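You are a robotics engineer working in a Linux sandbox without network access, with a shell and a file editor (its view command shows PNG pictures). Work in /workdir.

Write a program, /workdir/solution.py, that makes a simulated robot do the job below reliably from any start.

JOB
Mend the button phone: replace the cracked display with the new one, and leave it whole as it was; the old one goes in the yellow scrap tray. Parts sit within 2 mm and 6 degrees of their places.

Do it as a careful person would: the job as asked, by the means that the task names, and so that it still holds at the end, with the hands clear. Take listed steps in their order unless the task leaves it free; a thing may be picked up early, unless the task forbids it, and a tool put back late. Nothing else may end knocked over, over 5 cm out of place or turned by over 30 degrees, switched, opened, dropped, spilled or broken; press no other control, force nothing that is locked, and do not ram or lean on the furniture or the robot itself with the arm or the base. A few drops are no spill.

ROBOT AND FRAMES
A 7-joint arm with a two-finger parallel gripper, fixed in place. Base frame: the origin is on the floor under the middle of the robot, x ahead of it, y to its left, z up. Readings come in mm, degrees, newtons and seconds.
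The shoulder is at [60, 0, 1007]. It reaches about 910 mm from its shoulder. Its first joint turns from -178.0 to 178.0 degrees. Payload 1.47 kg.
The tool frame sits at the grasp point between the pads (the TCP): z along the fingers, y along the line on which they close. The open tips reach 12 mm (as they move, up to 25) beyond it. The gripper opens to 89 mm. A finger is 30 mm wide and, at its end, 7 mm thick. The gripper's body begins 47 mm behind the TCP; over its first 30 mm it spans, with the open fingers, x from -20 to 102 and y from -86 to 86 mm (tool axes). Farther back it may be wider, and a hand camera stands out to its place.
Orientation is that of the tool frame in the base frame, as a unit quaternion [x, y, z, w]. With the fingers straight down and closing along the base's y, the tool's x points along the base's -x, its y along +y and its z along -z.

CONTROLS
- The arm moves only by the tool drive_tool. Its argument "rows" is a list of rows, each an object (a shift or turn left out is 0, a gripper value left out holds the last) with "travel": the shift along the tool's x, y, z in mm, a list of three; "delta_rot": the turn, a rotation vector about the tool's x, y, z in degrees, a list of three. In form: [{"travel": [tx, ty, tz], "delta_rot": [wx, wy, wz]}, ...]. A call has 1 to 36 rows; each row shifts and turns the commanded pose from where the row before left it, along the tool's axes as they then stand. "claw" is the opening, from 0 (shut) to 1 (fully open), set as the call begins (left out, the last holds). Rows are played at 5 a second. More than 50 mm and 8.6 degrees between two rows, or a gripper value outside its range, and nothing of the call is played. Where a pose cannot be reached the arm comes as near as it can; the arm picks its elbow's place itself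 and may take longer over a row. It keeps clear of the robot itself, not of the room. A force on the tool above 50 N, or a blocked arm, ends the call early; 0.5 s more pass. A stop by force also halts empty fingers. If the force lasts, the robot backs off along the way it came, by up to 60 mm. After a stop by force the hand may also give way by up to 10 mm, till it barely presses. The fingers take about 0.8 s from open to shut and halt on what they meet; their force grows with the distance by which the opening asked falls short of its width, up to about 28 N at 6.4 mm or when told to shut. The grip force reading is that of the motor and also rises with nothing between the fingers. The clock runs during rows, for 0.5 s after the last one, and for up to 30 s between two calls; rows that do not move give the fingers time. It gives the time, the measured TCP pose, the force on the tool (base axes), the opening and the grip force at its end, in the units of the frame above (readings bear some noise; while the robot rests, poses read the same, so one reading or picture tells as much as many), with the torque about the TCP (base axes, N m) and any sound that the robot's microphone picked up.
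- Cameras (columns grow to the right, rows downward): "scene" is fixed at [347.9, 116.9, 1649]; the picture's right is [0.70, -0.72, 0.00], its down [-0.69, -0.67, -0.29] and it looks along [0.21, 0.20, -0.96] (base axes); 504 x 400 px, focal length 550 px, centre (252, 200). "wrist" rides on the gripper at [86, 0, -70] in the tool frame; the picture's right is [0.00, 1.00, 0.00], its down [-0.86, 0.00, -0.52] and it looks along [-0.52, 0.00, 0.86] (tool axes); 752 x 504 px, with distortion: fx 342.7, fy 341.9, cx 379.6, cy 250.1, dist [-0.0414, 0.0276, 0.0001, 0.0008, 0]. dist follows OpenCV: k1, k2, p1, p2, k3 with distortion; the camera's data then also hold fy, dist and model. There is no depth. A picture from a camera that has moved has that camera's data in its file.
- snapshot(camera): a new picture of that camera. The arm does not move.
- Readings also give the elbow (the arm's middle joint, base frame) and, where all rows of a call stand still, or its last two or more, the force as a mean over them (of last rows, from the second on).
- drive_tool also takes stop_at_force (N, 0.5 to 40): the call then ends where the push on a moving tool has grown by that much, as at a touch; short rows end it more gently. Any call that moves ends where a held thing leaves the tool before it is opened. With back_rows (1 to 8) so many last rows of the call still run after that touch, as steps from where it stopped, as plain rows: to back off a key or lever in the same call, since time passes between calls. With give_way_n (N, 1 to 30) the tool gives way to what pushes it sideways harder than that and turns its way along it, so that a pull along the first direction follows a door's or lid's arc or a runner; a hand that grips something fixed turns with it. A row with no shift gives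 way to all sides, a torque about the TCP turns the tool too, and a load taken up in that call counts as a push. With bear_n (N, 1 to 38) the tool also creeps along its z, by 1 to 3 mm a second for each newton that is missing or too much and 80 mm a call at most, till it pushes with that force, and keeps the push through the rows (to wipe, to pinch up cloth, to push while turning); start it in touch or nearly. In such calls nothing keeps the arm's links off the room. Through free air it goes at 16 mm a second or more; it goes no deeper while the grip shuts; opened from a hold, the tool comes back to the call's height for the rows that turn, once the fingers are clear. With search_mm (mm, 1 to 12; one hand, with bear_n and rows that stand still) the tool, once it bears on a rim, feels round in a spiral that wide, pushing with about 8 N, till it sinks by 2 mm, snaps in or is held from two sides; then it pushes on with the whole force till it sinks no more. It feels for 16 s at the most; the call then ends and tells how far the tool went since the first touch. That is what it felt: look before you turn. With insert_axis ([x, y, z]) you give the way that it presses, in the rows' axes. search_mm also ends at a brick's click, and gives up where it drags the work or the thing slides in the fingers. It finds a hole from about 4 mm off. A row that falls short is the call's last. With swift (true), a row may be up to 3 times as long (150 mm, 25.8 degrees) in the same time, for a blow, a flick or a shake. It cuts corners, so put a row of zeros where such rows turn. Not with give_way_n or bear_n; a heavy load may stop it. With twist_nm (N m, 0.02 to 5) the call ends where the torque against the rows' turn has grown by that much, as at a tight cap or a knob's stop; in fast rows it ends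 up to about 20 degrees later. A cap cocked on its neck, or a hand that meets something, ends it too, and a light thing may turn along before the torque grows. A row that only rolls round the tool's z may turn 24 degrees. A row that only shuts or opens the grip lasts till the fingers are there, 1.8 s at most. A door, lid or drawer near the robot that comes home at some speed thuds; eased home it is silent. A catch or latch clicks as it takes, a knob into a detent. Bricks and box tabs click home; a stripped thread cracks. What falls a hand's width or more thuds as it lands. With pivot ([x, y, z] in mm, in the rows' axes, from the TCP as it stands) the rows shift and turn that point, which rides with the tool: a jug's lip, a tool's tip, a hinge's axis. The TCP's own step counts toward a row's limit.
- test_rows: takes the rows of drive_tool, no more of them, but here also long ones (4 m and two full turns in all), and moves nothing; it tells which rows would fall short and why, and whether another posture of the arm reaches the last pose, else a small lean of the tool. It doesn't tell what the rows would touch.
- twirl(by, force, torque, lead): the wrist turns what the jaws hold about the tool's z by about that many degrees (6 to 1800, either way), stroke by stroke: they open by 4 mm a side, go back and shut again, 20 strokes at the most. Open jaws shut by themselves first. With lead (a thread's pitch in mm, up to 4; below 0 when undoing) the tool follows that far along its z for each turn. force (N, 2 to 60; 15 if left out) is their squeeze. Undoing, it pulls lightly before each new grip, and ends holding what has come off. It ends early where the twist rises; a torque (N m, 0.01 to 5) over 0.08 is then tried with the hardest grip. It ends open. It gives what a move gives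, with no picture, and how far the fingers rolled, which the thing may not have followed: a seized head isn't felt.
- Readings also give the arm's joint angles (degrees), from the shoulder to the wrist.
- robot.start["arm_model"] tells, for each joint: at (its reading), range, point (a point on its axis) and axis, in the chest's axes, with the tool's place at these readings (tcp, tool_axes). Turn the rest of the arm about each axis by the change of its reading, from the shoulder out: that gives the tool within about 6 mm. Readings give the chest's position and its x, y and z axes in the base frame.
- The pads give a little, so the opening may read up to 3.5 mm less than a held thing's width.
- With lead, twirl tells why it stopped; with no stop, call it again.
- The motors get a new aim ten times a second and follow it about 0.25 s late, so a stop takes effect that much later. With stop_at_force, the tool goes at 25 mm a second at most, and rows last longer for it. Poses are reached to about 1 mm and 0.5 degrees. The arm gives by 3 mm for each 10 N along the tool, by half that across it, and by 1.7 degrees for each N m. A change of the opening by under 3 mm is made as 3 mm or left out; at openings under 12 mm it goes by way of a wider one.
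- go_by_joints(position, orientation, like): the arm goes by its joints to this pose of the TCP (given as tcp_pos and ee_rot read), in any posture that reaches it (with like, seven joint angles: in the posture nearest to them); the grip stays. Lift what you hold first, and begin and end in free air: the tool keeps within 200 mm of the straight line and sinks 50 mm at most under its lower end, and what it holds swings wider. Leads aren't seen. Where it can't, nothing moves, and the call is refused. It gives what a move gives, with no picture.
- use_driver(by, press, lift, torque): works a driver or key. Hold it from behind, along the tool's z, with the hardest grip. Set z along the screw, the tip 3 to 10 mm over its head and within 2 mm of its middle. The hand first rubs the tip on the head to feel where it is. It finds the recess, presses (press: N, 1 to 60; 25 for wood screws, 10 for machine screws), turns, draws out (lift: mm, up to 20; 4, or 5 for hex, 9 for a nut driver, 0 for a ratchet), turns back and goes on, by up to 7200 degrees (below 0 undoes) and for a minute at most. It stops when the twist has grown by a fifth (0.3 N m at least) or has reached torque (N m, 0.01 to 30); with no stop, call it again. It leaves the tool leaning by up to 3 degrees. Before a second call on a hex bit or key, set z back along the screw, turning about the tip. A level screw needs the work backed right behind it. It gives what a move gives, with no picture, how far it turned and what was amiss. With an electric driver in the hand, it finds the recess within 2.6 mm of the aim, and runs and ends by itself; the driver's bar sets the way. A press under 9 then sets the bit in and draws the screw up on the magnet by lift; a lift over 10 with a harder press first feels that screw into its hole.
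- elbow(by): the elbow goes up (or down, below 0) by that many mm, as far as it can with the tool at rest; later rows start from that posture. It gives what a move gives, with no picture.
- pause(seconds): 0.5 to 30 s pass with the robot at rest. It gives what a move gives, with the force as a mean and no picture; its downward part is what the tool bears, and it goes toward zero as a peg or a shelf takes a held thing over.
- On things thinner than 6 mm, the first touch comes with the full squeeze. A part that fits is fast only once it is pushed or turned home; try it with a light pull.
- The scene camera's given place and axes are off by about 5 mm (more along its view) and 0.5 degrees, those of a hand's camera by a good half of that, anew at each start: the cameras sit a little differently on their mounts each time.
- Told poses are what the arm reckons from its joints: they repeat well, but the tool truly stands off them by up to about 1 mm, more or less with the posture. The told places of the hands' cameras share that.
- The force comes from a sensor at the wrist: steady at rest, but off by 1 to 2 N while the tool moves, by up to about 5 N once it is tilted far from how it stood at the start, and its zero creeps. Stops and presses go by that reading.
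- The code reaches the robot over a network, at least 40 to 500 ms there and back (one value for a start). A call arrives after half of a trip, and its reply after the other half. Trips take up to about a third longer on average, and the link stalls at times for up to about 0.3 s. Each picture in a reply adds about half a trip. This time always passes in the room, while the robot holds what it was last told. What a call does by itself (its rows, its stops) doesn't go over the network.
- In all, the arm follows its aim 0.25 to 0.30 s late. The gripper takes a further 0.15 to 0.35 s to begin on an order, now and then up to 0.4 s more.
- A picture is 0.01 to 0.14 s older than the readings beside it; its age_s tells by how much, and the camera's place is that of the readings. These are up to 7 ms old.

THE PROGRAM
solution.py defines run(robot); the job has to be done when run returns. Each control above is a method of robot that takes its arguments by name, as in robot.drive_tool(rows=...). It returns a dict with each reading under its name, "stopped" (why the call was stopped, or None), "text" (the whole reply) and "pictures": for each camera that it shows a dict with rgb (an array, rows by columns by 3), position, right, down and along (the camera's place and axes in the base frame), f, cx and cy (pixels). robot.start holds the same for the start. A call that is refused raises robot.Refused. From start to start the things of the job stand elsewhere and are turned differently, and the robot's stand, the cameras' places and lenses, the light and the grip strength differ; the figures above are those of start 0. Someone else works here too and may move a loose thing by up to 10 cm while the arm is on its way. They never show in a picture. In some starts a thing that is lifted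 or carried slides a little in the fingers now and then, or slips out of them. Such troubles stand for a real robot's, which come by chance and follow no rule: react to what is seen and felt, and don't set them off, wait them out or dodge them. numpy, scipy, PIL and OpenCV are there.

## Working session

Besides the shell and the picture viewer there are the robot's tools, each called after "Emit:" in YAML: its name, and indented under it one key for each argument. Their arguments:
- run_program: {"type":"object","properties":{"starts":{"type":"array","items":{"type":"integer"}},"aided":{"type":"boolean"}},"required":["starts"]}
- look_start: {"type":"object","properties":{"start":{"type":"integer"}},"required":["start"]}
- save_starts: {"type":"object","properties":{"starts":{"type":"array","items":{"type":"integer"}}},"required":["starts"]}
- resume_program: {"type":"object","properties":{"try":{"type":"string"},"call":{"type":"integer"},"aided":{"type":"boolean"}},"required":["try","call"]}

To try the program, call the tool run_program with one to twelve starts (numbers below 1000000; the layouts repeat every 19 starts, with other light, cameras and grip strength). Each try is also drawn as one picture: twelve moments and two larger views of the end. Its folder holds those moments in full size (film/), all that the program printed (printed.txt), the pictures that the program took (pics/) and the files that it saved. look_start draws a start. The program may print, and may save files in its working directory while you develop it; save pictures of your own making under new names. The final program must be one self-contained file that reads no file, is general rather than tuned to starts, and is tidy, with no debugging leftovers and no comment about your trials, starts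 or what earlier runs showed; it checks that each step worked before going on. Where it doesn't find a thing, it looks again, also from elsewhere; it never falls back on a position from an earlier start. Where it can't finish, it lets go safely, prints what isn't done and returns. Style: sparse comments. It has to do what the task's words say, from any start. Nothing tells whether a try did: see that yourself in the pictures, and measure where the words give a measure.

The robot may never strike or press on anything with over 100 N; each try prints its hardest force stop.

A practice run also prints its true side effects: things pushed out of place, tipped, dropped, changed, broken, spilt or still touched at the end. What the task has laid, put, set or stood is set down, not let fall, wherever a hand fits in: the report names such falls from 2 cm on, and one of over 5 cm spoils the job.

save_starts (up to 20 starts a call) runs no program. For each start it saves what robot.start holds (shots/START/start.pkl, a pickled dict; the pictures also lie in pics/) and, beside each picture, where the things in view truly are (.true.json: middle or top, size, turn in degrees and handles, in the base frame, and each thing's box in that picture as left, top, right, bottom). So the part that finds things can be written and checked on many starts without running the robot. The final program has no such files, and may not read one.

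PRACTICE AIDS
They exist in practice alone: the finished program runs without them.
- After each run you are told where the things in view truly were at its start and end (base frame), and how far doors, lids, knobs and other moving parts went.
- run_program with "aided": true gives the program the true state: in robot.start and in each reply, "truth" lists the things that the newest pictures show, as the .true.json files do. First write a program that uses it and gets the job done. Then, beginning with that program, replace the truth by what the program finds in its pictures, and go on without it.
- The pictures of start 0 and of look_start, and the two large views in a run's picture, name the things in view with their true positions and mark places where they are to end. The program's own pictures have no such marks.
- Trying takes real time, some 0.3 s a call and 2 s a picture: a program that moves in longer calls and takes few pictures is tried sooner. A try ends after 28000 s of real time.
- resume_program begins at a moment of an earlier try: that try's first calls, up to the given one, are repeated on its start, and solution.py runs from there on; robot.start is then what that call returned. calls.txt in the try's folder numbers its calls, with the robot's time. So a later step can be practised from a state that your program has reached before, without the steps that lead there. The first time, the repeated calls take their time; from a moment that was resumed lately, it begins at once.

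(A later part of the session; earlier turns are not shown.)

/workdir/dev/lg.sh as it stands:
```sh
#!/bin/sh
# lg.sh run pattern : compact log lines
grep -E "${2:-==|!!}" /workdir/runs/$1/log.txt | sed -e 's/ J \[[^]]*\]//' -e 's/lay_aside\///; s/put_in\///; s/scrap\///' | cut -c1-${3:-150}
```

```bash
cd /workdir/dev && cat p1_head.py p2_shapes.py p3_view.py p4_find.py p5_arm.py
```

```text
"""Replace the cracked display of the button phone.

Cover, keypad and bezel (with the earpiece in it) are lifted off and laid aside, the cracked display goes to the
scrap tray, and the phone is built up again round the new one. Things are found by fitting edge models to the
pictures. Lengths are in mm and angles in degrees; a pose is a 4 x 4 matrix whose y runs to the top of the phone.
"""
from functools import lru_cache
from itertools import product
from math import atan2

import cv2
import numpy as np
from scipy.spatial.transform import Rotation

inv, norm = np.linalg.inv, np.linalg.norm


def pose(x=0., y=0., z=0., yaw=0.):
    c, s = np.cos(np.radians(yaw)), np.sin(np.radians(yaw))
    return np.array([[c, -s, 0, x], [s, c, 0, y], [0, 0, 1, z], [0, 0, 0, 1]], float)


def twist(v):
    T = pose(*v[:3])
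    T[:3, :3] = Rotation.from_rotvec(v[3:6], degrees=True).as_matrix()
    return T


def offset(A, B):
    """Shift and rotation vector from A to B, in the axes of A."""
    D = inv(A) @ B
    return np.r_[D[:3, 3], Rotation.from_matrix(D[:3, :3]).as_rotvec(degrees=True)]


def apply(T, points):
    return np.asarray(points, float) @ T[:3, :3].T + T[:3, 3]


def yaw_of(T):
    return np.degrees(np.arctan2(T[1, 0], T[0, 0]))


def tilt_of(T):
    return np.degrees(np.arccos(min(T[2, 2], 1.)))


def level(T, z=None):
    return pose(T[0, 3], T[1, 3], T[2, 3] if z is None else z, yaw_of(T))


def raised(T, dz):
    return pose(z=dz) @ T


# A shape is a table of edge samples: point, direction, colour weights and the height of the wall below the point.
# The thing lies on the left of the direction, where the weighted colour is higher.
LIGHT, DARK, ANY = (.33, .34, .33), (-.33, -.34, -.33), (0, 0, 0)
RED, NOT_RED, GREEN, YELLOW = (.8, -.6, -.2), (-.8, .6, .2), (-.8, .8, 0), (.5, .3, -.8)


def line(a, b, colour, pitch=1.2, wall=0.):
    a, b = np.array(a, float), np.array(b, float)
    n = max(1, round(norm(b - a) / pitch))
    return np.array([np.r_[a + (b - a) * (i + .5) / n, (b - a) / norm(b - a), colour, wall] for i in range(n)])


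def arc(x, y, z, r, colour, n=12, start=0, span=360, wall=0.):
    angles = np.radians(start + span * (np.arange(n) + .5) / n)
    return np.array([[x + r * c, y + r * s, z, -s, c, 0, *colour, wall]
                     for c, s in zip(np.cos(angles), np.sin(angles))])


def box(half, y0, y1, z, colour, sides='nrfl', x=0., trim=1., pitch=1.2, wall=0.):
    """The near, right, far and left sides of a level rectangle."""
    x0, x1 = x - half, x + half
    ends = {'n': ((x0 + trim, y0, z), (x1 - trim, y0, z)), 'r': ((x1, y0 + trim, z), (x1, y1 - trim, z)),
            'f': ((x1 - trim, y1, z), (x0 + trim, y1, z)), 'l': ((x0, y1 - trim, z), (x0, y0 + trim, z))}
    return np.vstack([line(*ends[side], colour, pitch, wall) for side in sides])


def placed(T, shape):
    return np.c_[apply(T, shape[:, :3]), shape[:, 3:6] @ T[:3, :3].T, shape[:, 6:]]


def tip_depth(opening):
    """How far the fingertips reach beyond the TCP; they swing on links of 55 mm."""
    return np.sqrt(55. ** 2 - (opening / 2 - 9.) ** 2) - 30.


def finger_shape(opening):
    outline = [((0, 15.28, 32), (0, 15.28, 6), 1.3), ((0, 10, 0), (0, -10, 0), 1.3),
               ((3, -14.75, .53), (6, -14.75, .53), .3), ((7, -15.28, 4), (7, -15.28, 14), 1.3),
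               ((7.23, -13.96, 14), (7.23, -13.96, 29), 1.5)]
    return np.vstack([placed(pose(side * opening / 2, 0, 1.2 - tip_depth(opening)),
                             line(np.multiply(a, (side, 1, 1)), np.multiply(b, (side, 1, 1)), colour, pitch))
                      for side, colour in ((1, DARK), (-1, LIGHT)) for a, b, pitch in outline])


# The phone's frame lies in the middle of the board's top, a part's frame under the place where it is gripped.
TABLE = -26.
JIG = np.vstack([box(41.8, -83.9, 83.9, -19.9, NOT_RED, 'nrl', trim=5, pitch=6, wall=5.9),
                 arc(0, -63, -6.4, 4.05, RED, 24),
                 *(arc(x, y, -17.85, 3, LIGHT) for x in (-33.1, 33.1) for y in (-75.1, 75.1))])
BOARD = np.vstack([JIG, *(arc(x, y, 0, 2.55, RED) for x in (-11.95, 0, 11.95)
                          for y in (-13.25, -22.2, -30.15, -38.1, -46.1))])
DISPLAY = np.vstack([box(16.9, -22, 21.9, 3, LIGHT, 'rfl'), box(15.55, -16.4, 20.6, 3, DARK),
                     box(11.05, -21.65, -17.3, 3.2, YELLOW, pitch=.6)])
DISPLAY_BACK = box(16.9, -21.9, 21.9, 3, LIGHT)
BEZEL = np.vstack([box(18.4, -28.05, 28.1, 3.6, ANY, 'nrl'), box(15.6, -20.85, 16.7, 3.6, ANY, 'nf'),
                   box(8.55, 18.25, 27.7, 3.65, DARK, 'nrl', trim=2, pitch=.6)])
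BEZEL_FACE = np.vstack([box(14, -24.5, 0, 3.6, ANY, 'n'), box(13.5, 18, 27, 3.6, ANY, 'rl', pitch=.7)])
EARPIECE = np.vstack([box(5.4, -2.15, 2.15, 3.3, LIGHT, trim=.7, pitch=.5),
                      box(7, -3.5, 3.5, 3.1, DARK, pitch=3, wall=3.1)])
KEYPAD = np.vstack([box(20.05, -26.35, 19.8, 4.5, ANY, 'rl', trim=4), box(20.05, -26.5, 19.8, 0, ANY, 'n', trim=15),
                    box(17, 19.8, 26.55, 5.1, ANY, 'f', pitch=2),
                    *(box(4, -23.65, 0, 5.75, DARK, 'n', x=x) for x in (-11.7, 0, 11.7)),
                    *(box(1.5, y - 2.45, y + 2.45, 9.5, LIGHT, 'nf', x=x, pitch=.75)
                      for x in (-11.7, 0, 11.7) for y in (2.05, -5.35, -12.7)),
                    box(1.52, -22.55, -17.65, 9.5, LIGHT, pitch=.75),
                    *(box(5.45, 6.8, 12.15, 9.3, colour, 'rfl', x=x, pitch=.8)
                      for x, colour in ((-11.7, GREEN), (11.7, RED))),
                    *(box(5.45, 12.8, 18.7, 9.3, DARK, 'f', x=x) for x in (-11.7, 11.7))])
COVER = np.vstack([box(24.45, -56.45, 56.45, 12.8, RED, trim=9, pitch=2, wall=12.7),
                   box(18.25, -50.4, -5.6, 12.8, NOT_RED, 'n', pitch=2), box(15, 4.45, 41, 12.8, NOT_RED, 'n', pitch=2),
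                   box(18.25, -50.4, -5.6, 12.8, ANY, 'rfl', pitch=2.5)])
PHONE = np.vstack([JIG, box(41.8, 0, 83.9, -19.9, NOT_RED, 'f', trim=5, pitch=6), placed(pose(z=-4), COVER[::2])])
TRAY = box(50, -60, 60, 20.2, YELLOW, trim=8, pitch=3, wall=3)


def told_camera(picture):
    camera = pose(*picture['position'])
    axes = np.array([picture['right'], picture['down'], picture['along']], float).T
    camera[:3, :3] = Rotation.from_matrix(axes).as_matrix()
    return camera


class View:
    """A picture in linear light, its camera's pose and the blocks (pose, low and high corner) that hide parts of it."""

    def __init__(self, picture, camera=None, blocks=()):
        self.rgb = (np.asarray(picture['rgb'], np.float32) / 255) ** 2.2
        self.camera = told_camera(picture) if camera is None else camera
        self.focal = np.array([picture['f'], picture.get('fy', picture['f'])])
        self.centre = np.array([picture['cx'], picture['cy']])
        self.dist = picture.get('dist', np.zeros(5))
        self.blocks = list(blocks)

    def project(self, points):
        q = apply(inv(self.camera), points)
        depth = np.maximum(q[..., 2], 1.)
        x, y = np.clip(q[..., 0] / depth, -3, 3), np.clip(q[..., 1] / depth, -3, 3)
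        k1, k2, p1, p2, k3 = self.dist
        r = x * x + y * y
        g = 1 + r * (k1 + r * (k2 + r * k3))
        bent = [x * g + 2 * p1 * x * y + p2 * (r + 2 * x * x), y * g + 2 * p2 * x * y + p1 * (r + 2 * y * y)]
        return np.stack(bent, -1) * self.focal + self.centre

    def sample(self, uv, method=cv2.INTER_CUBIC):
        uv = uv.astype(np.float32)
        return cv2.remap(self.rgb, uv[..., 0], uv[..., 1], method, borderMode=cv2.BORDER_CONSTANT)

    def colours(self, T, points):
        """Log colours of points given in the frame T."""
        uv = self.project(apply(T, points))
        return np.log(self.sample(uv.reshape(len(uv), -1, 2), cv2.INTER_LINEAR) + .01).reshape(np.shape(points))

    def plan(self, T, cells, cell):
        """The plane of T on a square grid, y by x, as if seen from above."""
        steps = cell * np.arange(-cells, cells + 1)
        return self.colours(T, np.stack(np.broadcast_arrays(steps, steps[:, None], 0), -1))

    def visible(self, shape, T):
        """The samples of a shape at T that show; a wall that faces the camera is outlined by its foot."""
        shape = shape.copy()
        toward = apply(inv(T), self.camera[:3, 3]) - shape[:, :3]
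        shape[:, 2] -= shape[:, 9] * (toward[:, 0] * shape[:, 4] > toward[:, 1] * shape[:, 3])
        points = apply(T, shape[:, :3])
        uv = self.project(points)
        seen = ((uv > 5) & (uv < np.array(self.rgb.shape[1::-1]) - 6)).all(-1)
        for frame, low, high in self.blocks:
            eye = apply(inv(frame), self.camera[:3, 3])
            ray = apply(inv(frame), points) - eye + 1e-9
            a, b = (np.array(low) - eye) / ray, (np.array(high) - eye) / ray
            seen &= np.minimum(a, b).max(-1) > np.minimum(np.maximum(a, b).min(-1), 1)
        return shape[seen]

    def edges(self, shape, T, reach):
        """For each sample, the best edge within reach pixels across it: its place, normal and strength."""
        uv = self.project(apply(T, shape[:, :3]))
        along = self.project(apply(T, shape[:, :3] + .2 * shape[:, 3:6])) - uv
        along /= norm(along, axis=1, keepdims=True) + 1e-9
        normal = np.stack([along[:, 1], -along[:, 0]], 1)
        steps = np.arange(-reach - 1.5, reach + 1.51, .5)
        path = uv[:, None] + steps[:, None] * normal[:, None]
        profile = sum(self.sample(path + k * along[:, None]) for k in (-1, 0, 1)).clip(0) / 3
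        slope = norm(profile[:, 4:] + profile[:, 3:-1] - profile[:, 1:-3] - profile[:, :-4], axis=2)
        before, here, after, steps = slope[:, :-2], slope[:, 1:-1], slope[:, 2:], steps[3:-3]
        contrast = np.log((profile[:, 5:-1] + .005) / (profile[:, 1:-5] + .005))
        signed = (contrast * shape[:, None, 6:9]).sum(2)
        strength = np.where(shape[:, 6:9].any(1)[:, None], signed, .5 * norm(contrast, axis=2))
        peaks = np.where((here >= before) & (here > after), strength, 0)
        best = np.arange(len(uv)), np.argmax(np.minimum(peaks, .5) / (1 + (steps / reach) ** 2), 1)
        shift = .25 * (after - before)[best] / np.maximum((2 * here - before - after)[best], 1e-9)
        return uv + (steps[best[1]] + np.clip(shift, -.5, .5))[:, None] * normal, normal, peaks[best]


def fit(sights, start, sigma, reach=6., nudge=(0, 0, 0, 0, 0, 0)):
    """The pose near start that lays each (view, shape) on its edges, and the share of samples that meet one."""
    change, prior = np.array(nudge, float), np.diag(1 / np.square(np.array(sigma, float)))
    total = sum(len(shape) for _, shape in sights)
    for reach in np.round(2 * np.r_[reach, np.geomspace(reach, 1.5, 4), 1.5]) / 2:
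        T = start @ twist(change)
        nudged = [start @ twist(change + step) for step in .01 * np.eye(6)]
        rows, shown = [np.zeros((0, 8))], 0
        for view, shape in sights:
            shape = view.visible(shape, T)
            shown += len(shape)
            if len(shape):
                uv, normal, strength = view.edges(shape, T, reach)
                gaps = np.array([((uv - view.project(apply(P, shape[:, :3]))) * normal).sum(1) for P in [T] + nudged])
                rows.append(np.c_[np.clip(strength / .2 - .4, 0, 1), gaps[0], (gaps[0] - gaps[1:]).T / .01])
        rows = np.vstack(rows)
        trust, gap, slope, step = rows[:, 0], rows[:, 1], rows[:, 2:], np.zeros(6)
        for width in reach * np.array([.6, .4, .25, .2, .2]):
            weighted = slope.T * trust / (1 + ((gap - slope @ step) / width) ** 2) / (.3 * reach) ** 2
            step = np.linalg.solve(weighted @ slope + prior, weighted @ gap - prior @ change)
        change += step
    return start @ twist(change), trust @ np.exp(-((gap - slope @ step) / .8) ** 4) / max(shown, .4 * total)


def refine(view, shape, start, sigma, scatter=1., tries=10):
    """The best of several fits that begin a little apart, since parallel edges can trap a single one."""
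    nudges = np.random.default_rng(0).uniform(-1, 1, (tries, 6)) * np.minimum(sigma, 2) * scatter
    fits = [fit([(view, shape)], start, sigma, reach) for reach in (3, 6)]
    fits += [fit([(view, shape)], start, sigma, 4, nudge) for nudge in nudges]
    return max(fits, key=lambda entry: entry[1])


def candidates(view, shape, around, radius, tilts):
    """Poses at the height of around at which the picture's edges run most like the shape's."""
    cell = max(1., 1.3 * norm(view.camera[:3, 3] - around[:3, 3]) / view.focal[0])
    shape = shape[np.linspace(0, len(shape) - 1, min(len(shape), 70)).astype(int)]
    inner, margin = int(radius / cell), int(norm(shape[:, :3], axis=1).max() / cell) + 1

    @lru_cache(None)
    def gradient(z, colour):
        plan = cv2.GaussianBlur(view.plan(raised(around, z), inner + margin, cell), (0, 0), .6)
        if any(colour):
            plan = plan @ np.float32(colour)
        gx, gy = (np.atleast_3d(cv2.Sobel(plan, -1, k, 1 - k, ksize=1)) for k in (1, 0))
        size = np.sqrt((gx * gx + gy * gy).sum(2, keepdims=True) + .02 * gx.shape[2])
        return gx / size, gy / size

    @lru_cache(None)
    def match(z, wall, colour, sector):
        across = 0
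        for gx, gy in (gradient(height, colour) for height in {z, z - wall}):
            part = gy * np.float32(np.cos(sector * np.pi / 8)) - gx * np.float32(np.sin(sector * np.pi / 8))
            across = np.maximum(across, part[..., 0] if any(colour) else norm(part, axis=2))
        return cv2.dilate(np.uint8(255 * across * across * across), np.ones((3, 3)))

    found = []
    for yaw, tilt in product(np.linspace(0, 360, int(2.4 * margin), endpoint=False), tilts):
        turn = pose(yaw=yaw) @ twist([0, 0, 0, *tilt, 0])
        score = np.zeros((inner + 1, inner + 1), np.uint16)
        for x, y, z, dx, dy, _, *colour, wall in placed(turn, shape).tolist():
            layer = match(3 * round(z / 3), 3 * round(wall / 3), tuple(colour), round(atan2(dy, dx) * 8 / np.pi) % 16)
            score += layer[margin + round(y / cell)::2, margin + round(x / cell)::2][:inner + 1, :inner + 1]
        for _ in range(2):
            _, best, _, (u, v) = cv2.minMaxLoc(score)
            found.append((best, pose((2 * u - inner) * cell, (2 * v - inner) * cell) @ turn))
            cv2.circle(score, (u, v), margin // 3, 0, -1)
    kept = []
    for _, T in sorted(found, key=lambda entry: -entry[0]):
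        if len(kept) < 5 and all(norm(offset(T, other)) > 15 for other in kept):
            kept.append(T)
    return [around @ T for T in kept]


def search(view, shape, around, radius, sigma, tilts=((0, 0),)):
    """Fitted poses of the shape with their shares, the best first."""
    fits = [refine(view, shape, T, sigma, tries=4) for T in candidates(view, shape, around, radius, tilts)]
    return sorted(fits, key=lambda entry: -entry[1])


def is_cracked(view, display):
    screen = view.plan(display @ pose(0, 2, 3.2), 24, .5).mean(2)
    streaks = cv2.GaussianBlur(screen, (0, 0), 1) - cv2.GaussianBlur(screen, (0, 0), 4)
    return np.percentile(streaks, 92) > .1


def is_blank(view, display):
    face = view.colours(display, list(product(range(-14, 15, 4), range(-19, 20, 2), [3])))
    colour, around = np.median(face, 0), np.median(view.colours(display, box(23, -28, 28, 0, ANY)[:, :3]).mean(1))
    even = np.percentile(norm(face - colour, axis=1), 70) < .9
    return even and norm(colour - colour.mean()) < .6 and colour.mean() > around + .4


def is_grey(view, bezel):
    face = view.colours(bezel, BEZEL_FACE[:, :3])
    shade = face.mean(1)
    return np.mean((norm(face - shade[:, None], axis=1) < .6) & (abs(shade - np.median(shade)) < 1)) > .8


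def is_gilt(view, earpiece):
    top = view.colours(earpiece, box(4, -.5, .5, 3.3, ANY, 'nf')[:, :3]).mean(0)
    rim = view.colours(earpiece, box(6.2, -3.5, 0, 3.1, ANY, 'n')[:, :3]).mean(0)
    return top[1] - top[2] > .7 and .1 < top[0] - top[1] < 1 and top[1] - rim[1] > .8


def table_tint(view, phone):
    """Log colour of the table, taken on a ring round the jig."""
    ring = box(47, -92, 92, TABLE, ANY, 'nrl')
    ring = view.visible(np.vstack([ring, box(70, -110, 0, TABLE, ANY, 'n', pitch=.5)]), phone)
    return np.median(view.colours(phone, ring[:, :3]), 0)


def find_tray(view, phone, tint):
    plan = view.plan(phone @ pose(z=TABLE + 11), 200, 2.) - tint
    yellow = np.uint8((plan[..., 1] - plan[..., 2] > .4) & (abs(plan[..., 0] - plan[..., 1] + .1) < .35))
    yellow = cv2.morphologyEx(yellow, cv2.MORPH_OPEN, np.ones((5, 5)))
    for outline in cv2.findContours(yellow, cv2.RETR_EXTERNAL, cv2.CHAIN_APPROX_SIMPLE)[0]:
        (x, y), sides, _ = cv2.minAreaRect(2 * (outline - 200))
        if min(sides) > 45 and max(sides) < 160:
            found, share = search(view, TRAY, level(phone) @ pose(x, y, TABLE), 36, (9, 9, 2, .2, .2, 5))[0]
            if share > .5:
                return found
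    return None


def free_places(view, phone, tint, half_size):
    """Places on bare table with room for a rectangle, the handiest first."""
    plan = cv2.medianBlur(np.float32(view.plan(phone @ pose(z=TABLE), 150, 2.) - tint), 5)
    shade = plan.mean(2)
    bare = np.uint8((norm(plan - shade[..., None], axis=2) < .22) & (abs(shade - .3) < 1.5))
    bare &= cv2.morphologyEx(shade, cv2.MORPH_GRADIENT, np.ones((3, 3))) < .4
    steps = 2. * np.arange(-150, 151)
    places = []
    for yaw, (across, along) in ((0, half_size), (90, half_size[::-1])):
        fits = cv2.erode(bare, np.ones((int(along) | 1, int(across) | 1)), borderValue=0)
        room = 2 * cv2.distanceTransform(fits, cv2.DIST_L2, 3)
        cost = np.hypot(steps, steps[:, None] + 130) + 2 * yaw - 8 * np.minimum(room, 8)
        places += [(cost[v, u], steps[u], steps[v], yaw) for v, u in np.argwhere(fits) if steps[v] < -40]
    return [phone @ pose(x, y, TABLE, yaw) for _, x, y, yaw in sorted(places)]


class Failure(Exception):
    """The job cannot go on."""


class Setback(Exception):
    """A step went wrong and has to be begun anew."""


class Arm:
    """The hand's pose has its origin at the TCP, z up the fingers and y away from the camera."""
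    TO_TOOL = pose(yaw=90) @ np.diag([-1., 1, -1, 1])
    FULL_OPENING, REACH, SHOULDER = 88.9, 715., np.array([60., 0])

    def __init__(self, robot):
        self.robot = robot
        self.note(robot.start)
        self.mount = inv(self.hand) @ told_camera(self.picture('wrist'))

    def note(self, reply):
        tool = pose(*reply['tcp_pos'])
        tool[:3, :3] = Rotation.from_quat(reply['ee_rot']).as_matrix()
        self.hand, self.opening, self.reply = tool @ inv(self.TO_TOOL), reply['grip_width'], reply

    def picture(self, camera):
        return self.robot.snapshot(camera=camera)['pictures'][camera]

    def look(self):
        x, z = self.opening / 2, -tip_depth(self.opening)
        fingers = [(side, low, high) for side in (self.hand, self.hand @ pose(yaw=180))
                   for low, high in (((x + 1.3, -16, z), (x + 10, 16, z + 45)),
                                     ((x + 2, -21, z + 32), (x + 45, 21, z + 90)))]
        return View(self.picture('wrist'), self.hand @ self.mount, fingers)

    def calibrate(self):
        """Find where the camera truly sits from the outlines of the fingers at several openings."""
        sights = []
        for opening in (88, 70, 52, 36, 24):
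            self.grip(opening)
            sights.append((View(self.picture('wrist'), np.eye(4)), placed(inv(self.mount), finger_shape(self.opening))))
        fits = [fit(sights, np.eye(4), (5, 5, 9, .4, .4, .4), 12, (x, y, z, 0, 0, 0))
                for x in (-4, 0, 4) for y in (-4, 0, 4) for z in (-8, 0, 8)]
        error, share = max(fits, key=lambda entry: entry[1])
        if share > .5:
            self.mount = self.mount @ inv(error)
        self.grip(self.FULL_OPENING)
        return share > .5

    def bearing(self, T):
        x, y = T[:2, 3] - self.SHOULDER
        return np.degrees(np.arctan2(y, x))

    def reaches(self, T):
        return 250 < norm(T[:2, 3] - self.SHOULDER) < self.REACH

    def lead(self, T):
        """How far the hand is turned to the left of the arm; near 0 the last joint meets its end."""
        return (yaw_of(T) + 180 - self.bearing(T)) % 360 - 90

    def easy(self, target, margin=4):
        return target @ pose(yaw=max(0, margin - self.lead(target)))

    def handier(self, target):
        """The target, or the same with the fingers changing places."""
        return target if -18 < self.lead(target) < 162 else target @ pose(yaw=180)

    def swing(self, target):
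        """Go by the joints to the target's place, into a posture with the elbow up and a little to the left."""
        for margin in (4, 20, 45, 90):
            tool = self.easy(target, margin) @ self.TO_TOOL
            try:
                return self.note(self.robot.go_by_joints(
                    position=tool[:3, 3].tolist(), orientation=Rotation.from_matrix(tool[:3, :3]).as_quat().tolist(),
                    like=[self.bearing(target) + 28, 35, -36, 96, 30, 60, 150]))
            except self.robot.Refused:
                continue
        raise Failure('the arm finds no way to the bench')

    def follow(self, ways, **options):
        """Drive through poses given as offsets from the present one; tell whether the call was stopped."""
        poses = [twist(way) @ self.TO_TOOL for way in (np.zeros(6), *ways, ways[-1], ways[-1])]
        steps = [offset(a, b).round(4) for a, b in zip(poses, poses[1:])]
        rows = [{'travel': step[:3].tolist(), 'delta_rot': step[3:].tolist()} for step in steps]
        self.note(self.robot.drive_tool(rows=rows, **options))
        return self.reply['stopped'] is not None

    def move(self, target, pace=22., **options):
        way = offset(self.hand, target)
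        length, angle = norm(way[:3]), norm(way[3:])
        count = int(min(max(.8 * np.sqrt(length), length / pace, angle / 5.7 + 1.5), 32))
        u = np.arange(1, count + 1) / count
        return self.follow(np.outer(u * u * (3 - 2 * u), way), **options)

    def nudge(self, target, slack):
        """Correct the axes that are off by more than slack; tell whether there were any."""
        way = offset(self.hand, target)
        axes = abs(way) > slack
        if axes.any():
            # Small moves are rounded to whole steps, so go out by several and come back.
            self.follow([axes * np.array([3.7, 3.7, 3.7, 1.6, 1.6, 1.6]), axes * way * np.where(abs(way) > 1, 1, .7)])
        return axes.any()

    def push(self, depth, force, creep=0.):
        """Go along the fingers by depth and then slowly by creep; tell whether a force ended it."""
        steps = np.r_[np.linspace(0, depth, min(int(abs(depth) / 2.5) + 2, 16))[1:],
                      np.linspace(depth, depth + creep, min(int(creep / .6) + 1, 20))[1:]]
        return self.follow(np.outer(steps, [0, 0, -1, 0, 0, 0]), stop_at_force=force)

    def grip(self, opening):
        self.follow([np.zeros(6)], claw=float(np.clip(opening / self.FULL_OPENING, 0, 1)))

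    def detour(self, target):
        """Headings that take the hand the long way round, where its last joint would meet its end on the short one."""
        turn = yaw_of(inv(self.hand) @ target)
        joint = self.reply['joint angles'][6] - turn + self.bearing(target) - self.bearing(self.hand)
        return [yaw_of(self.hand) + (turn + 360 * np.sign(joint)) * k / 3 for k in (1, 2, 3) if abs(joint) > 183]
```

```bash
cd /workdir/dev && ./lg.sh 030_start45 "." 150 | sed -n '331,460p' | grep -E "==|!!|truth|TOUCH|snap"; cat hooks.py | head -80; cat build.sh
```

```text
228 423s set_down [0.4 48.6 28.7 0.0 0.0 0.5] F [-0.2 0.2 0.6] w 13.9 6.2 TOUCH
      truth earpiece [-0.3 47.6 6.0 -1.0] 0
== POCKET True
== SEAT earpiece True [0.45 0.62 -0.18 0.36 0.02 0.53]
== STEP put_in keypad
      truth keypad [-1.0 -129.9 16.0 0.0] 0
      truth keypad [-0.3 -26.0 17.0 0.0] 1
247 457s set_down [0.2 -29.0 24.4 0.1 0.2 -0.0] F [-0.1 0.0 0.2] w 40.0 9.6 TOUCH
      truth display bezel [-0.1 25.3 2.3 -0.0] 0
      truth keypad [-0.1 -25.6 5.3 -0.0] 0
== SEAT keypad True [0.02 -0.05 -0.24 -0.06 -0.14 -0.08]
== STEP put_in front cover
      truth front cover [-98.6 -131.3 25.0 -0.0] 0
      truth front cover [-0.3 -0.5 26.1 -0.0] 0
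== POCKET True
268 502s set_down [0.0 0.0 22.8 0.0 0.2 -0.1] F [-0.1 0.1 0.8] w 48.8 26.8 TOUCH
      truth front cover [-0.1 -0.4 3.8 -0.0] 0
== SEAT front cover True [-0.06 0.15 1.16 0.03 0.24 -0.08]
273 512s press_home [1.4 9.4 33.3 -0.0 0.2 -0.1] F [1.1 -0.6 4.9] w 31.6 2.4 heard: snap TOUCH
      truth front cover [-0.1 -0.3 2.0 -0.0] 0
== SEAT front cover True [-0.02 0.17 -0.11 -0.06 -0.20 -0.03]
== STEP None None


# ---- development hooks ----
import pickle as _pk, sys as _sys, traceback as _tb
cv2.setNumThreads(1)
_L = open('log.txt', 'w', buffering=1); _S = dict(n=0, job=None, fits=[], pics=[], truth={}, calls=0)
def _log(*a): print(*a, file=_L)
def _f(v, d=2): return '[' + ' '.join(f'{x:.{d}f}' for x in v) + ']'
def _who():
    f, out = _sys._getframe(2), []
    while f is not None:
        if f.f_code.co_qualname.startswith('Repair.') and f.f_code.co_name not in ('run', 'mend', 'go', 'push'): out.append(f.f_code.co_name)
        f = f.f_back
    return '/'.join(out[::-1][-3:])
def _rel(T):
    j = _S['job']
    return offset(j.phone if j is not None and j.phone is not None else np.eye(4), T)
_KEYS = ('t', 'tcp_pos', 'ee_rot', 'ft_force', 'wrist_torque', 'grip_width', 'finger_force', 'joint angles', 'elbow', 'chest position', 'chest axes', 'truth', "joints allow a turn about the tool's z of", 'mean force')
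class _Robot:
    def __init__(s, r): s.r, s.start, s.Refused = r, r.start, r.Refused
    def __getattr__(s, name):
        def call(**k):
            d = getattr(s.r, name)(**k); _S['calls'] += 1
            if name == 'snapshot':
                _S['n'] += 1; p = dict(d['pictures'][k['camera']])
                cv2.imwrite(f"v{_S['n']:03d}.png", p.pop('rgb')[..., ::-1]); _S['pics'].append(p)
                for t in d.get('truth') or []:
                    key = (t.get('centre'), t.get('yaw'), t.get('tilt'))
                    if 'centre' in t and 'cell' not in t['name'] and _S['truth'].get(t['name']) != key:
                        _S['truth'][t['name']] = key; _S.setdefault('sizes', {})[t['name']] = t; _log('      truth', t['name'], _f(_rel(pose(*t['centre'], t['yaw']))[[0, 1, 2, 5]], 1), t.get('tilt'))
            elif 'tcp_pos' in d:
                extra = [l[:110] for l in d['text'].split('\n') if l.split(':')[0] not in _KEYS]
                extra = ['TOUCH' if 'changed by as much' in l else l for l in extra]
                T = pose(*d['tcp_pos']); T[:3, :3] = Rotation.from_quat(d['ee_rot']).as_matrix()
                _log(f"{_S['calls']} {d['t']:.0f}s {_who()}", _f(_rel(T @ inv(Arm.TO_TOOL)), 1), 'F', _f(d['ft_force'], 1), 'w', d['grip_width'], d['finger_force'], 'J', _f(np.array(d['joint angles'])[[0, 1, 2, 4, 6]], 0), *extra)
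            return d
        return call
_refine, _search, _cracked = refine, search, is_cracked
def _name(shape): return next((k for k, v in globals().items() if v is shape), '?')
def _rec(view, shape, T, q, start, tag, more=''):
    j = _S['job']
    _S['fits'].append(dict(n=_S['n'], shape=_name(shape), T=T, q=q, start=start, camera=view.camera, blocks=view.blocks, who=tag, phone=j.phone, hand=j.arm.hand))
    _log(f"   v{_S['n']} {tag} {_name(shape)} {q:.2f}", _f(_rel(T)), 'hand', _f(offset(j.arm.hand, T)), more)
def refine(view, shape, start, *a, **k):
    T, q = _refine(view, shape, start, *a, **k)
    if _sys._getframe(1).f_code.co_qualname.startswith('Repair.'): _rec(view, shape, T, q, start, _who())
    return T, q
def search(view, shape, around, *a, **k):
    r = _search(view, shape, around, *a, **k); _rec(view, shape, *r[0], around, _who() + ':search', _f([q for _, q in r])); return r
def is_cracked(view, T):
    s = view.plan(T @ pose(0, 2, 3.2), 24, .5).mean(2); _log('      streaks %.3f' % np.percentile(cv2.GaussianBlur(s, (0, 0), 1) - cv2.GaussianBlur(s, (0, 0), 4), 92)); return _cracked(view, T)
def _wrap(cls, name, after):
    old = getattr(cls, name)
    def new(s, *a, **k):
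        r = old(s, *a, **k); after(s, r); return r
    setattr(cls, name, new)
_wrap(Repair, 'next_step', lambda s, r: _log('== STEP', r[0] and r[0].__name__, r[1] and r[1].name))
_cs = Repair.sits
def _sits(s, part, *a):
    r = _cs(s, part, *a); _log('== SEAT', part.name, r, _f(offset(s.seat_of(part), part.pose))); return r
Repair.sits = _sits
_rp = Repair.find_seat
def _refit(s, view, part):
    r = _rp(s, view, part); _log('      MISFIT', _f(offset(r, part.pose))); return r
Repair.find_seat = _refit
_wrap(Repair, 'pocket_filled', lambda s, r: _log('== POCKET', r))
_wrap(Arm, 'calibrate', lambda s, r: _log('      MOUNT', r, _f(s.mount[:3, 3])))
_wrap(Setback, '__init__', lambda s, r: _log('!! SETBACK', s.args))
_wrap(Failure, '__init__', lambda s, r: _log('!! FAILURE', s.args))
def run(robot):
    _S['job'] = Repair(_Robot(robot))
    try: _S['job'].run()
    except Exception: _log('!! CRASH', _tb.format_exc()); raise
    finally: _pk.dump(dict(fits=_S['fits'], pics=_S['pics'], sizes=_S.get('sizes')), open('fits.pkl', 'wb'))
#!/bin/sh
cd /workdir/dev && cat p[1-6]_*.py > final.py && cat final.py $* > ../solution.py && python3 -m py_compile ../solution.py && rm -rf ../__pycache__
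```

```bash
cd /workdir/dev && ./build.sh && cmp final.py ../solution.py && wc -l ../solution.py && awk 'length>120' final.py; grep -n "#" final.py; grep -nE "truth|open\(|imwrite|pickle|print\(" final.py
python3 - <<'E'
import ast,re
src=open('/workdir/solution.py').read(); t=ast.parse(src)
names=set()
for n in ast.walk(t):
    if isinstance(n,(ast.FunctionDef,ast.ClassDef)): names.add(n.name)
    if isinstance(n,ast.Name) and isinstance(n.ctx,ast.Store): names.add(n.id)
    if isinstance(n,ast.Attribute) and isinstance(n.ctx,ast.Store): names.add(n.attr)
    if isinstance(n,ast.arg): names.add(n.arg)
    if isinstance(n,ast.alias): names.add(n.asname or n.name)
print('used once:',[k for k in names if len(re.findall(r'\b'+re.escape(k)+r'\b',src))<2])
E
ls /workdir
```

```text
1005 ../solution.py
55:# A shape is a table of edge samples: point, direction, colour weights and the height of the wall below the point.
56:# The thing lies on the left of the direction, where the weighted colour is higher.
99:# The phone's frame lies in the middle of the board's top, a part's frame under the place where it is gripped.
444:            # Small moves are rounded to whole steps, so go out by several and come back.
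467:        self.seat = pose(0, *seat)                                  # y and z of its place in what bears it
468:        self.grasp = raised(pose(0, *tips), tip_depth(self.width))  # y and z of the fingertips on it
469:        self.lift = lift                                            # how high over the board it is carried
470:        self.squeeze = squeeze                                      # how far the grip is told to close into it
486:    CLEAR = 27.  # height over the board at which the empty fingers pass everything
500:    # Finding things
573:        # Behind the jig stands the leaflet with its drawings of the parts.
633:        # The earpiece lies loose in the bezel, so the bezel goes no farther than to the keypad's place.
647:    # Checks
713:    # Moving things
824:            # Leave and meet the phone lengthwise, so that the long cover cannot tip over its side.
871:    # The steps
980:                print(f'Trying again: {trouble}.')
998:            print(f'Stopped: {trouble}. Not done:', ', '.join(left) or 'moving the hand away')
used once: []
dev
pics
runs
shots
solution.py
start0
```

Emit:
run_program:
  starts: [100,101,102,103,104,105,106,107,108,109]

```text
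start 100: the program ran to its end; ended at 392 s after 203 calls; force stops 0; side effects: none; picture: runs/031_start100/film.png
truly, at the start (base frame, mm): new display middle [602.0, 303.0, 753.0], turned -43.0 degrees; display bezel middle [511.0, 398.0, 769.0], turned -45.0 degrees; keypad middle [476.0, 362.0, 771.0], turned -45.0 degrees; front cover middle [494.0, 380.0, 768.0], turned -45.0 degrees; cracked display middle [508.0, 395.0, 768.0], turned -45.0 degrees; yellow scrap tray top [381.0, 493.0, 744.0], turned -45.0 degrees; scrap tray middle [381.0, 493.0, 751.0], turned -45.0 degrees
truly, at the end (base frame, mm): new display middle [508.0, 395.0, 768.0], turned -45.0 degrees; display bezel middle [512.0, 398.0, 769.0], turned -45.0 degrees; keypad middle [475.0, 362.0, 771.0], turned -45.0 degrees; front cover middle [494.0, 380.0, 768.0], turned -45.0 degrees; cracked display middle [381.0, 492.0, 746.0], turned -29.0 degrees; yellow scrap tray top [381.0, 493.0, 744.0], turned -45.0 degrees; display rest middle [592.0, 237.0, 745.0], turned -43.0 degrees; scrap tray middle [381.0, 493.0, 751.0], turned -45.0 degrees; button phone leaflet middle [672.0, 479.0, 873.0], turned -46.0 degrees; round cell middle [737.0, 138.0, 776.0], turned -45.0 degrees; torch lens middle [667.0, 51.0, 746.0], turned -45.0 degrees; round cell middle [764.0, 165.0, 776.0], turned -45.0 degrees; round cell middle [762.0, 113.0, 776.0], turned -45.0 degrees; round cell middle [789.0, 140.0, 776.0], turned -45.0 degrees

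start 101: the program ran to its end; ended at 371 s after 212 calls; force stops 0; side effects: none; picture: runs/031_start101/film.png
truly, at the start (base frame, mm): new display middle [644.0, 312.0, 753.0], turned -48.0 degrees; display bezel middle [582.0, 398.0, 769.0], turned -45.0 degrees; keypad middle [546.0, 362.0, 771.0], turned -45.0 degrees; front cover middle [564.0, 380.0, 768.0], turned -45.0 degrees; cracked display middle [579.0, 395.0, 768.0], turned -45.0 degrees; yellow scrap tray top [451.0, 493.0, 744.0], turned -45.0 degrees; display rest middle [629.0, 247.0, 745.0], turned -48.0 degrees; scrap tray middle [451.0, 493.0, 751.0], turned -45.0 degrees; torch lens middle [738.0, 51.0, 746.0], turned -45.0 degrees
truly, at the end (base frame, mm): new display middle [579.0, 395.0, 768.0], turned -45.0 degrees; display bezel middle [582.0, 398.0, 769.0], turned -45.0 degrees; keypad middle [546.0, 362.0, 771.0], turned -45.0 degrees; front cover middle [564.0, 380.0, 768.0], turned -45.0 degrees; cracked display middle [451.0, 494.0, 746.0], turned -34.0 degrees; yellow scrap tray top [451.0, 493.0, 744.0], turned -45.0 degrees; display rest middle [629.0, 247.0, 745.0], turned -48.0 degrees; scrap tray middle [451.0, 493.0, 751.0], turned -45.0 degrees; button phone leaflet middle [733.0, 494.0, 873.0], turned -48.0 degrees; round cell middle [808.0, 138.0, 776.0], turned -45.0 degrees; torch lens middle [738.0, 51.0, 746.0], turned -45.0 degrees; round cell middle [834.0, 165.0, 776.0], turned -45.0 degrees; round cell middle [833.0, 113.0, 776.0], turned -45.0 degrees; round cell middle [860.0, 140.0, 776.0], turned -45.0 degrees

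start 102: the program ran to its end; ended at 379 s after 211 calls; force stops 0; side effects: none; picture: runs/031_start102/film.png
truly, at the start (base frame, mm): new display middle [605.0, 359.0, 753.0], turned -53.0 degrees; display bezel middle [511.0, 469.0, 769.0], turned -45.0 degrees; keypad middle [476.0, 433.0, 771.0], turned -45.0 degrees; front cover middle [494.0, 451.0, 768.0], turned -45.0 degrees; cracked display middle [509.0, 466.0, 768.0], turned -45.0 degrees; yellow scrap tray top [381.0, 564.0, 744.0], turned -45.0 degrees
truly, at the end (base frame, mm): new display middle [509.0, 466.0, 768.0], turned -45.0 degrees; display bezel middle [512.0, 469.0, 769.0], turned -45.0 degrees; keypad middle [475.0, 433.0, 771.0], turned -45.0 degrees; front cover middle [494.0, 451.0, 768.0], turned -45.0 degrees; cracked display middle [382.0, 565.0, 746.0], turned -26.0 degrees; yellow scrap tray top [381.0, 564.0, 744.0], turned -45.0 degrees; display rest middle [584.0, 295.0, 745.0], turned -53.0 degrees; scrap tray middle [381.0, 564.0, 751.0], turned -45.0 degrees; button phone leaflet middle [655.0, 587.0, 873.0], turned -44.0 degrees; round cell middle [737.0, 209.0, 776.0], turned -45.0 degrees; torch lens middle [667.0, 122.0, 746.0], turned -45.0 degrees; round cell middle [764.0, 236.0, 776.0], turned -45.0 degrees; round cell middle [762.0, 184.0, 776.0], turned -45.0 degrees; round cell middle [789.0, 211.0, 776.0], turned -45.0 degrees

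start 103: the program ran to its end; ended at 407 s after 210 calls; force stops 0; side effects: none; picture: runs/031_start103/film.png
truly, at the start (base frame, mm): new display middle [607.0, 226.0, 753.0], turned -53.0 degrees; display bezel middle [511.0, 327.0, 769.0], turned -45.0 degrees; keypad middle [476.0, 292.0, 771.0], turned -45.0 degrees; front cover middle [494.0, 310.0, 768.0], turned -45.0 degrees; cracked display middle [508.0, 324.0, 768.0], turned -45.0 degrees; yellow scrap tray top [381.0, 423.0, 744.0], turned -45.0 degrees; torch lens middle [667.0, -19.0, 746.0], turned -45.0 degrees; display rest middle [586.0, 163.0, 745.0], turned -53.0 degrees; port cover middle [716.0, -69.0, 744.0], turned -45.0 degrees; round cell middle [737.0, 68.0, 776.0], turned -45.0 degrees; round cell middle [762.0, 42.0, 776.0], turned -45.0 degrees; round cell middle [764.0, 95.0, 776.0], turned -45.0 degrees; round cell middle [788.0, 17.0, 776.0], turned -45.0 degrees; power button middle [762.0, -115.0, 745.0], turned -45.0 degrees; round cell middle [789.0, 69.0, 776.0], turned -45.0 degrees; round cell middle [813.0, -9.0, 776.0], turned -45.0 degrees
truly, at the end (base frame, mm): new display middle [509.0, 324.0, 768.0], turned -45.0 degrees; display bezel middle [512.0, 327.0, 769.0], turned -45.0 degrees; keypad middle [475.0, 292.0, 771.0], turned -45.0 degrees; front cover middle [494.0, 310.0, 768.0], turned -45.0 degrees; cracked display middle [380.0, 423.0, 746.0], turned -33.0 degrees; yellow scrap tray top [381.0, 423.0, 744.0], turned -45.0 degrees; display rest middle [586.0, 163.0, 745.0], turned -53.0 degrees; scrap tray middle [381.0, 423.0, 751.0], turned -45.0 degrees; button phone leaflet middle [637.0, 435.0, 873.0], turned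 -44.0 degrees; round cell middle [737.0, 68.0, 776.0], turned -45.0 degrees; round cell middle [764.0, 95.0, 776.0], turned -45.0 degrees; round cell middle [762.0, 42.0, 776.0], turned -45.0 degrees; round cell middle [789.0, 69.0, 776.0], turned -45.0 degrees

start 104: the program ran to its end; ended at 391 s after 224 calls; force stops 0; side effects: none; picture: runs/031_start104/film.png
truly, at the start (base frame, mm): new display middle [635.0, 186.0, 753.0], turned -43.0 degrees; display bezel middle [547.0, 292.0, 769.0], turned -45.0 degrees; keypad middle [511.0, 256.0, 771.0], turned -45.0 degrees; front cover middle [529.0, 274.0, 768.0], turned -45.0 degrees; cracked display middle [544.0, 289.0, 768.0], turned -45.0 degrees; yellow scrap tray top [416.0, 387.0, 744.0], turned -45.0 degrees; torch lens middle [702.0, -55.0, 746.0], turned -45.0 degrees; port cover middle [752.0, -104.0, 744.0], turned -45.0 degrees; display rest middle [626.0, 120.0, 745.0], turned -43.0 degrees; round cell middle [772.0, 32.0, 776.0], turned -45.0 degrees
truly, at the end (base frame, mm): new display middle [544.0, 289.0, 768.0], turned -45.0 degrees; display bezel middle [547.0, 292.0, 769.0], turned -45.0 degrees; keypad middle [511.0, 256.0, 771.0], turned -45.0 degrees; front cover middle [529.0, 274.0, 768.0], turned -45.0 degrees; cracked display middle [415.0, 386.0, 746.0], turned -39.0 degrees; yellow scrap tray top [416.0, 388.0, 744.0], turned -45.0 degrees; scrap tray middle [416.0, 388.0, 751.0], turned -45.0 degrees; display rest middle [626.0, 120.0, 745.0], turned -43.0 degrees; button phone leaflet middle [663.0, 408.0, 873.0], turned -45.0 degrees; round cell middle [772.0, 32.0, 776.0], turned -45.0 degrees; torch lens middle [702.0, -55.0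, 746.0], turned -45.0 degrees; round cell middle [799.0, 59.0, 776.0], turned -45.0 degrees; round cell middle [798.0, 7.0, 776.0], turned -45.0 degrees; round cell middle [824.0, 34.0, 776.0], turned -45.0 degrees
Trying again: the keypad slipped out.

start 105: the program ran to its end; ended at 476 s after 216 calls; force stops 0; side effects: none; picture: runs/031_start105/film.png
truly, at the start (base frame, mm): new display middle [747.0, 224.0, 753.0], turned -43.0 degrees; keypad middle [617.0, 292.0, 771.0], turned -45.0 degrees; front cover middle [635.0, 310.0, 768.0], turned -45.0 degrees; cracked display middle [650.0, 324.0, 768.0], turned -45.0 degrees; yellow scrap tray top [522.0, 423.0, 744.0], turned -45.0 degrees; display rest middle [738.0, 158.0, 745.0], turned -43.0 degrees; scrap tray middle [522.0, 423.0, 751.0], turned -45.0 degrees
truly, at the end (base frame, mm): new display middle [650.0, 325.0, 768.0], turned -45.0 degrees; display bezel middle [653.0, 328.0, 769.0], turned -45.0 degrees; keypad middle [617.0, 291.0, 771.0], turned -45.0 degrees; front cover middle [635.0, 310.0, 768.0], turned -45.0 degrees; cracked display middle [526.0, 419.0, 746.0], turned -45.0 degrees; yellow scrap tray top [522.0, 423.0, 744.0], turned -45.0 degrees; scrap tray middle [522.0, 423.0, 751.0], turned -45.0 degrees; display rest middle [738.0, 158.0, 745.0], turned -43.0 degrees; button phone leaflet middle [785.0, 439.0, 873.0], turned -43.0 degrees; round cell middle [878.0, 68.0, 776.0], turned -45.0 degrees; torch lens middle [808.0, -19.0, 746.0], turned -45.0 degrees; round cell middle [905.0, 95.0, 776.0], turned -45.0 degrees; round cell middle [904.0, 42.0, 776.0], turned -45.0 degrees; round cell middle [931.0, 69.0, 776.0], turned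 -45.0 degrees

start 106: the program ran to its end; ended at 373 s after 209 calls; force stops 0; side effects: none; picture: runs/031_start106/film.png
truly, at the start (base frame, mm): new display middle [668.0, 280.0, 753.0], turned -39.0 degrees; display bezel middle [618.0, 363.0, 769.0], turned -45.0 degrees; keypad middle [582.0, 327.0, 771.0], turned -45.0 degrees; front cover middle [600.0, 345.0, 768.0], turned -45.0 degrees; cracked display middle [615.0, 360.0, 768.0], turned -45.0 degrees; yellow scrap tray top [487.0, 458.0, 744.0], turned -45.0 degrees; scrap tray middle [487.0, 458.0, 751.0], turned -45.0 degrees
truly, at the end (base frame, mm): new display middle [614.0, 360.0, 768.0], turned -45.0 degrees; display bezel middle [617.0, 363.0, 769.0], turned -45.0 degrees; keypad middle [581.0, 327.0, 771.0], turned -45.0 degrees; front cover middle [600.0, 345.0, 768.0], turned -45.0 degrees; cracked display middle [491.0, 453.0, 746.0], turned -39.0 degrees; yellow scrap tray top [487.0, 458.0, 744.0], turned -45.0 degrees; display rest middle [663.0, 213.0, 745.0], turned -39.0 degrees; scrap tray middle [487.0, 458.0, 751.0], turned -45.0 degrees; button phone leaflet middle [768.0, 459.0, 873.0], turned -42.0 degrees; round cell middle [843.0, 103.0, 776.0], turned -45.0 degrees; torch lens middle [773.0, 16.0, 746.0], turned -45.0 degrees; round cell middle [870.0, 130.0, 776.0], turned -45.0 degrees; round cell middle [868.0, 78.0, 776.0], turned -45.0 degrees; round cell middle [895.0, 104.0, 776.0], turned -45.0 degrees

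start 107: the program ran to its end; ended at 416 s after 207 calls; force stops 0; side effects: none; picture: runs/031_start107/film.png
truly, at the start (base frame, mm): new display middle [661.0, 295.0, 753.0], turned -61.0 degrees; display bezel middle [582.0, 398.0, 769.0], turned -45.0 degrees; keypad middle [546.0, 362.0, 771.0], turned -45.0 degrees; front cover middle [564.0, 380.0, 768.0], turned -45.0 degrees; cracked display middle [579.0, 395.0, 768.0], turned -45.0 degrees; yellow scrap tray top [451.0, 493.0, 744.0], turned -45.0 degrees; scrap tray middle [451.0, 493.0, 751.0], turned -45.0 degrees
truly, at the end (base frame, mm): new display middle [580.0, 395.0, 768.0], turned -45.0 degrees; display bezel middle [582.0, 398.0, 769.0], turned -45.0 degrees; keypad middle [546.0, 362.0, 771.0], turned -45.0 degrees; front cover middle [564.0, 380.0, 768.0], turned -45.0 degrees; cracked display middle [451.0, 493.0, 746.0], turned -34.0 degrees; yellow scrap tray top [451.0, 493.0, 744.0], turned -45.0 degrees; display rest middle [631.0, 235.0, 745.0], turned -61.0 degrees; scrap tray middle [451.0, 493.0, 751.0], turned -45.0 degrees; button phone leaflet middle [719.0, 513.0, 873.0], turned -47.0 degrees; round cell middle [808.0, 138.0, 776.0], turned -45.0 degrees; torch lens middle [738.0, 51.0, 746.0], turned -45.0 degrees; round cell middle [834.0, 165.0, 776.0], turned -45.0 degrees; round cell middle [833.0, 113.0, 776.0], turned -45.0 degrees; round cell middle [860.0, 140.0, 776.0], turned -45.0 degrees

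start 108: the program ran to its end; ended at 454 s after 212 calls; force stops 0; side effects: none; picture: runs/031_start108/film.png
truly, at the start (base frame, mm): new display middle [610.0, 129.0, 753.0], turned -39.0 degrees; display bezel middle [511.0, 257.0, 769.0], turned -45.0 degrees; keypad middle [476.0, 221.0, 771.0], turned -45.0 degrees; front cover middle [494.0, 239.0, 768.0], turned -45.0 degrees; cracked display middle [508.0, 254.0, 768.0], turned -45.0 degrees; yellow scrap tray top [380.0, 352.0, 744.0], turned -45.0 degrees; display rest middle [605.0, 63.0, 745.0], turned -39.0 degrees; scrap tray middle [380.0, 352.0, 751.0], turned -45.0 degrees
truly, at the end (base frame, mm): new display middle [509.0, 254.0, 768.0], turned -45.0 degrees; display bezel middle [512.0, 257.0, 769.0], turned -45.0 degrees; keypad middle [476.0, 221.0, 771.0], turned -45.0 degrees; front cover middle [494.0, 239.0, 768.0], turned -45.0 degrees; cracked display middle [379.0, 350.0, 746.0], turned -38.0 degrees; yellow scrap tray top [381.0, 352.0, 744.0], turned -45.0 degrees; scrap tray middle [381.0, 352.0, 751.0], turned -45.0 degrees; display rest middle [605.0, 63.0, 745.0], turned -39.0 degrees; button phone leaflet middle [654.0, 365.0, 873.0], turned -42.0 degrees; round cell middle [737.0, -3.0, 776.0], turned -45.0 degrees; torch lens middle [667.0, -90.0, 746.0], turned -45.0 degrees; round cell middle [764.0, 24.0, 776.0], turned -45.0 degrees; round cell middle [762.0, -28.0, 776.0], turned -45.0 degrees; round cell middle [789.0, -2.0, 776.0], turned -45.0 degrees

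start 109: the program ran to its end; ended at 650 s after 275 calls; force stops 0; side effects: none; picture: runs/031_start109/film.png
truly, at the start (base frame, mm): new display middle [645.0, 302.0, 753.0], turned -59.0 degrees; display bezel middle [547.0, 433.0, 769.0], turned -45.0 degrees; keypad middle [511.0, 398.0, 771.0], turned -45.0 degrees; front cover middle [529.0, 416.0, 768.0], turned -45.0 degrees; cracked display middle [544.0, 431.0, 768.0], turned -45.0 degrees; yellow scrap tray top [435.0, 456.0, 744.0], turned 137.0 degrees; scrap tray middle [435.0, 456.0, 751.0], turned 137.0 degrees
truly, at the end (base frame, mm): new display middle [544.0, 430.0, 768.0], turned -44.0 degrees; display bezel middle [547.0, 433.0, 769.0], turned -45.0 degrees; keypad middle [510.0, 398.0, 771.0], turned -45.0 degrees; front cover middle [529.0, 416.0, 768.0], turned -45.0 degrees; cracked display middle [438.0, 454.0, 746.0], turned -36.0 degrees; yellow scrap tray top [435.0, 456.0, 744.0], turned 137.0 degrees; scrap tray middle [435.0, 456.0, 751.0], turned 137.0 degrees; display rest middle [618.0, 241.0, 745.0], turned -59.0 degrees; button phone leaflet middle [692.0, 536.0, 873.0], turned -42.0 degrees; round cell middle [772.0, 174.0, 776.0], turned -45.0 degrees; torch lens middle [702.0, 87.0, 746.0], turned -45.0 degrees; round cell middle [799.0, 201.0, 776.0], turned -45.0 degrees; round cell middle [798.0, 148.0, 776.0], turned -45.0 degrees; round cell middle [825.0, 175.0, 776.0], turned -45.0 degrees
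Trying again: the new display slipped out.
Trying again: the bezel slipped out.
```

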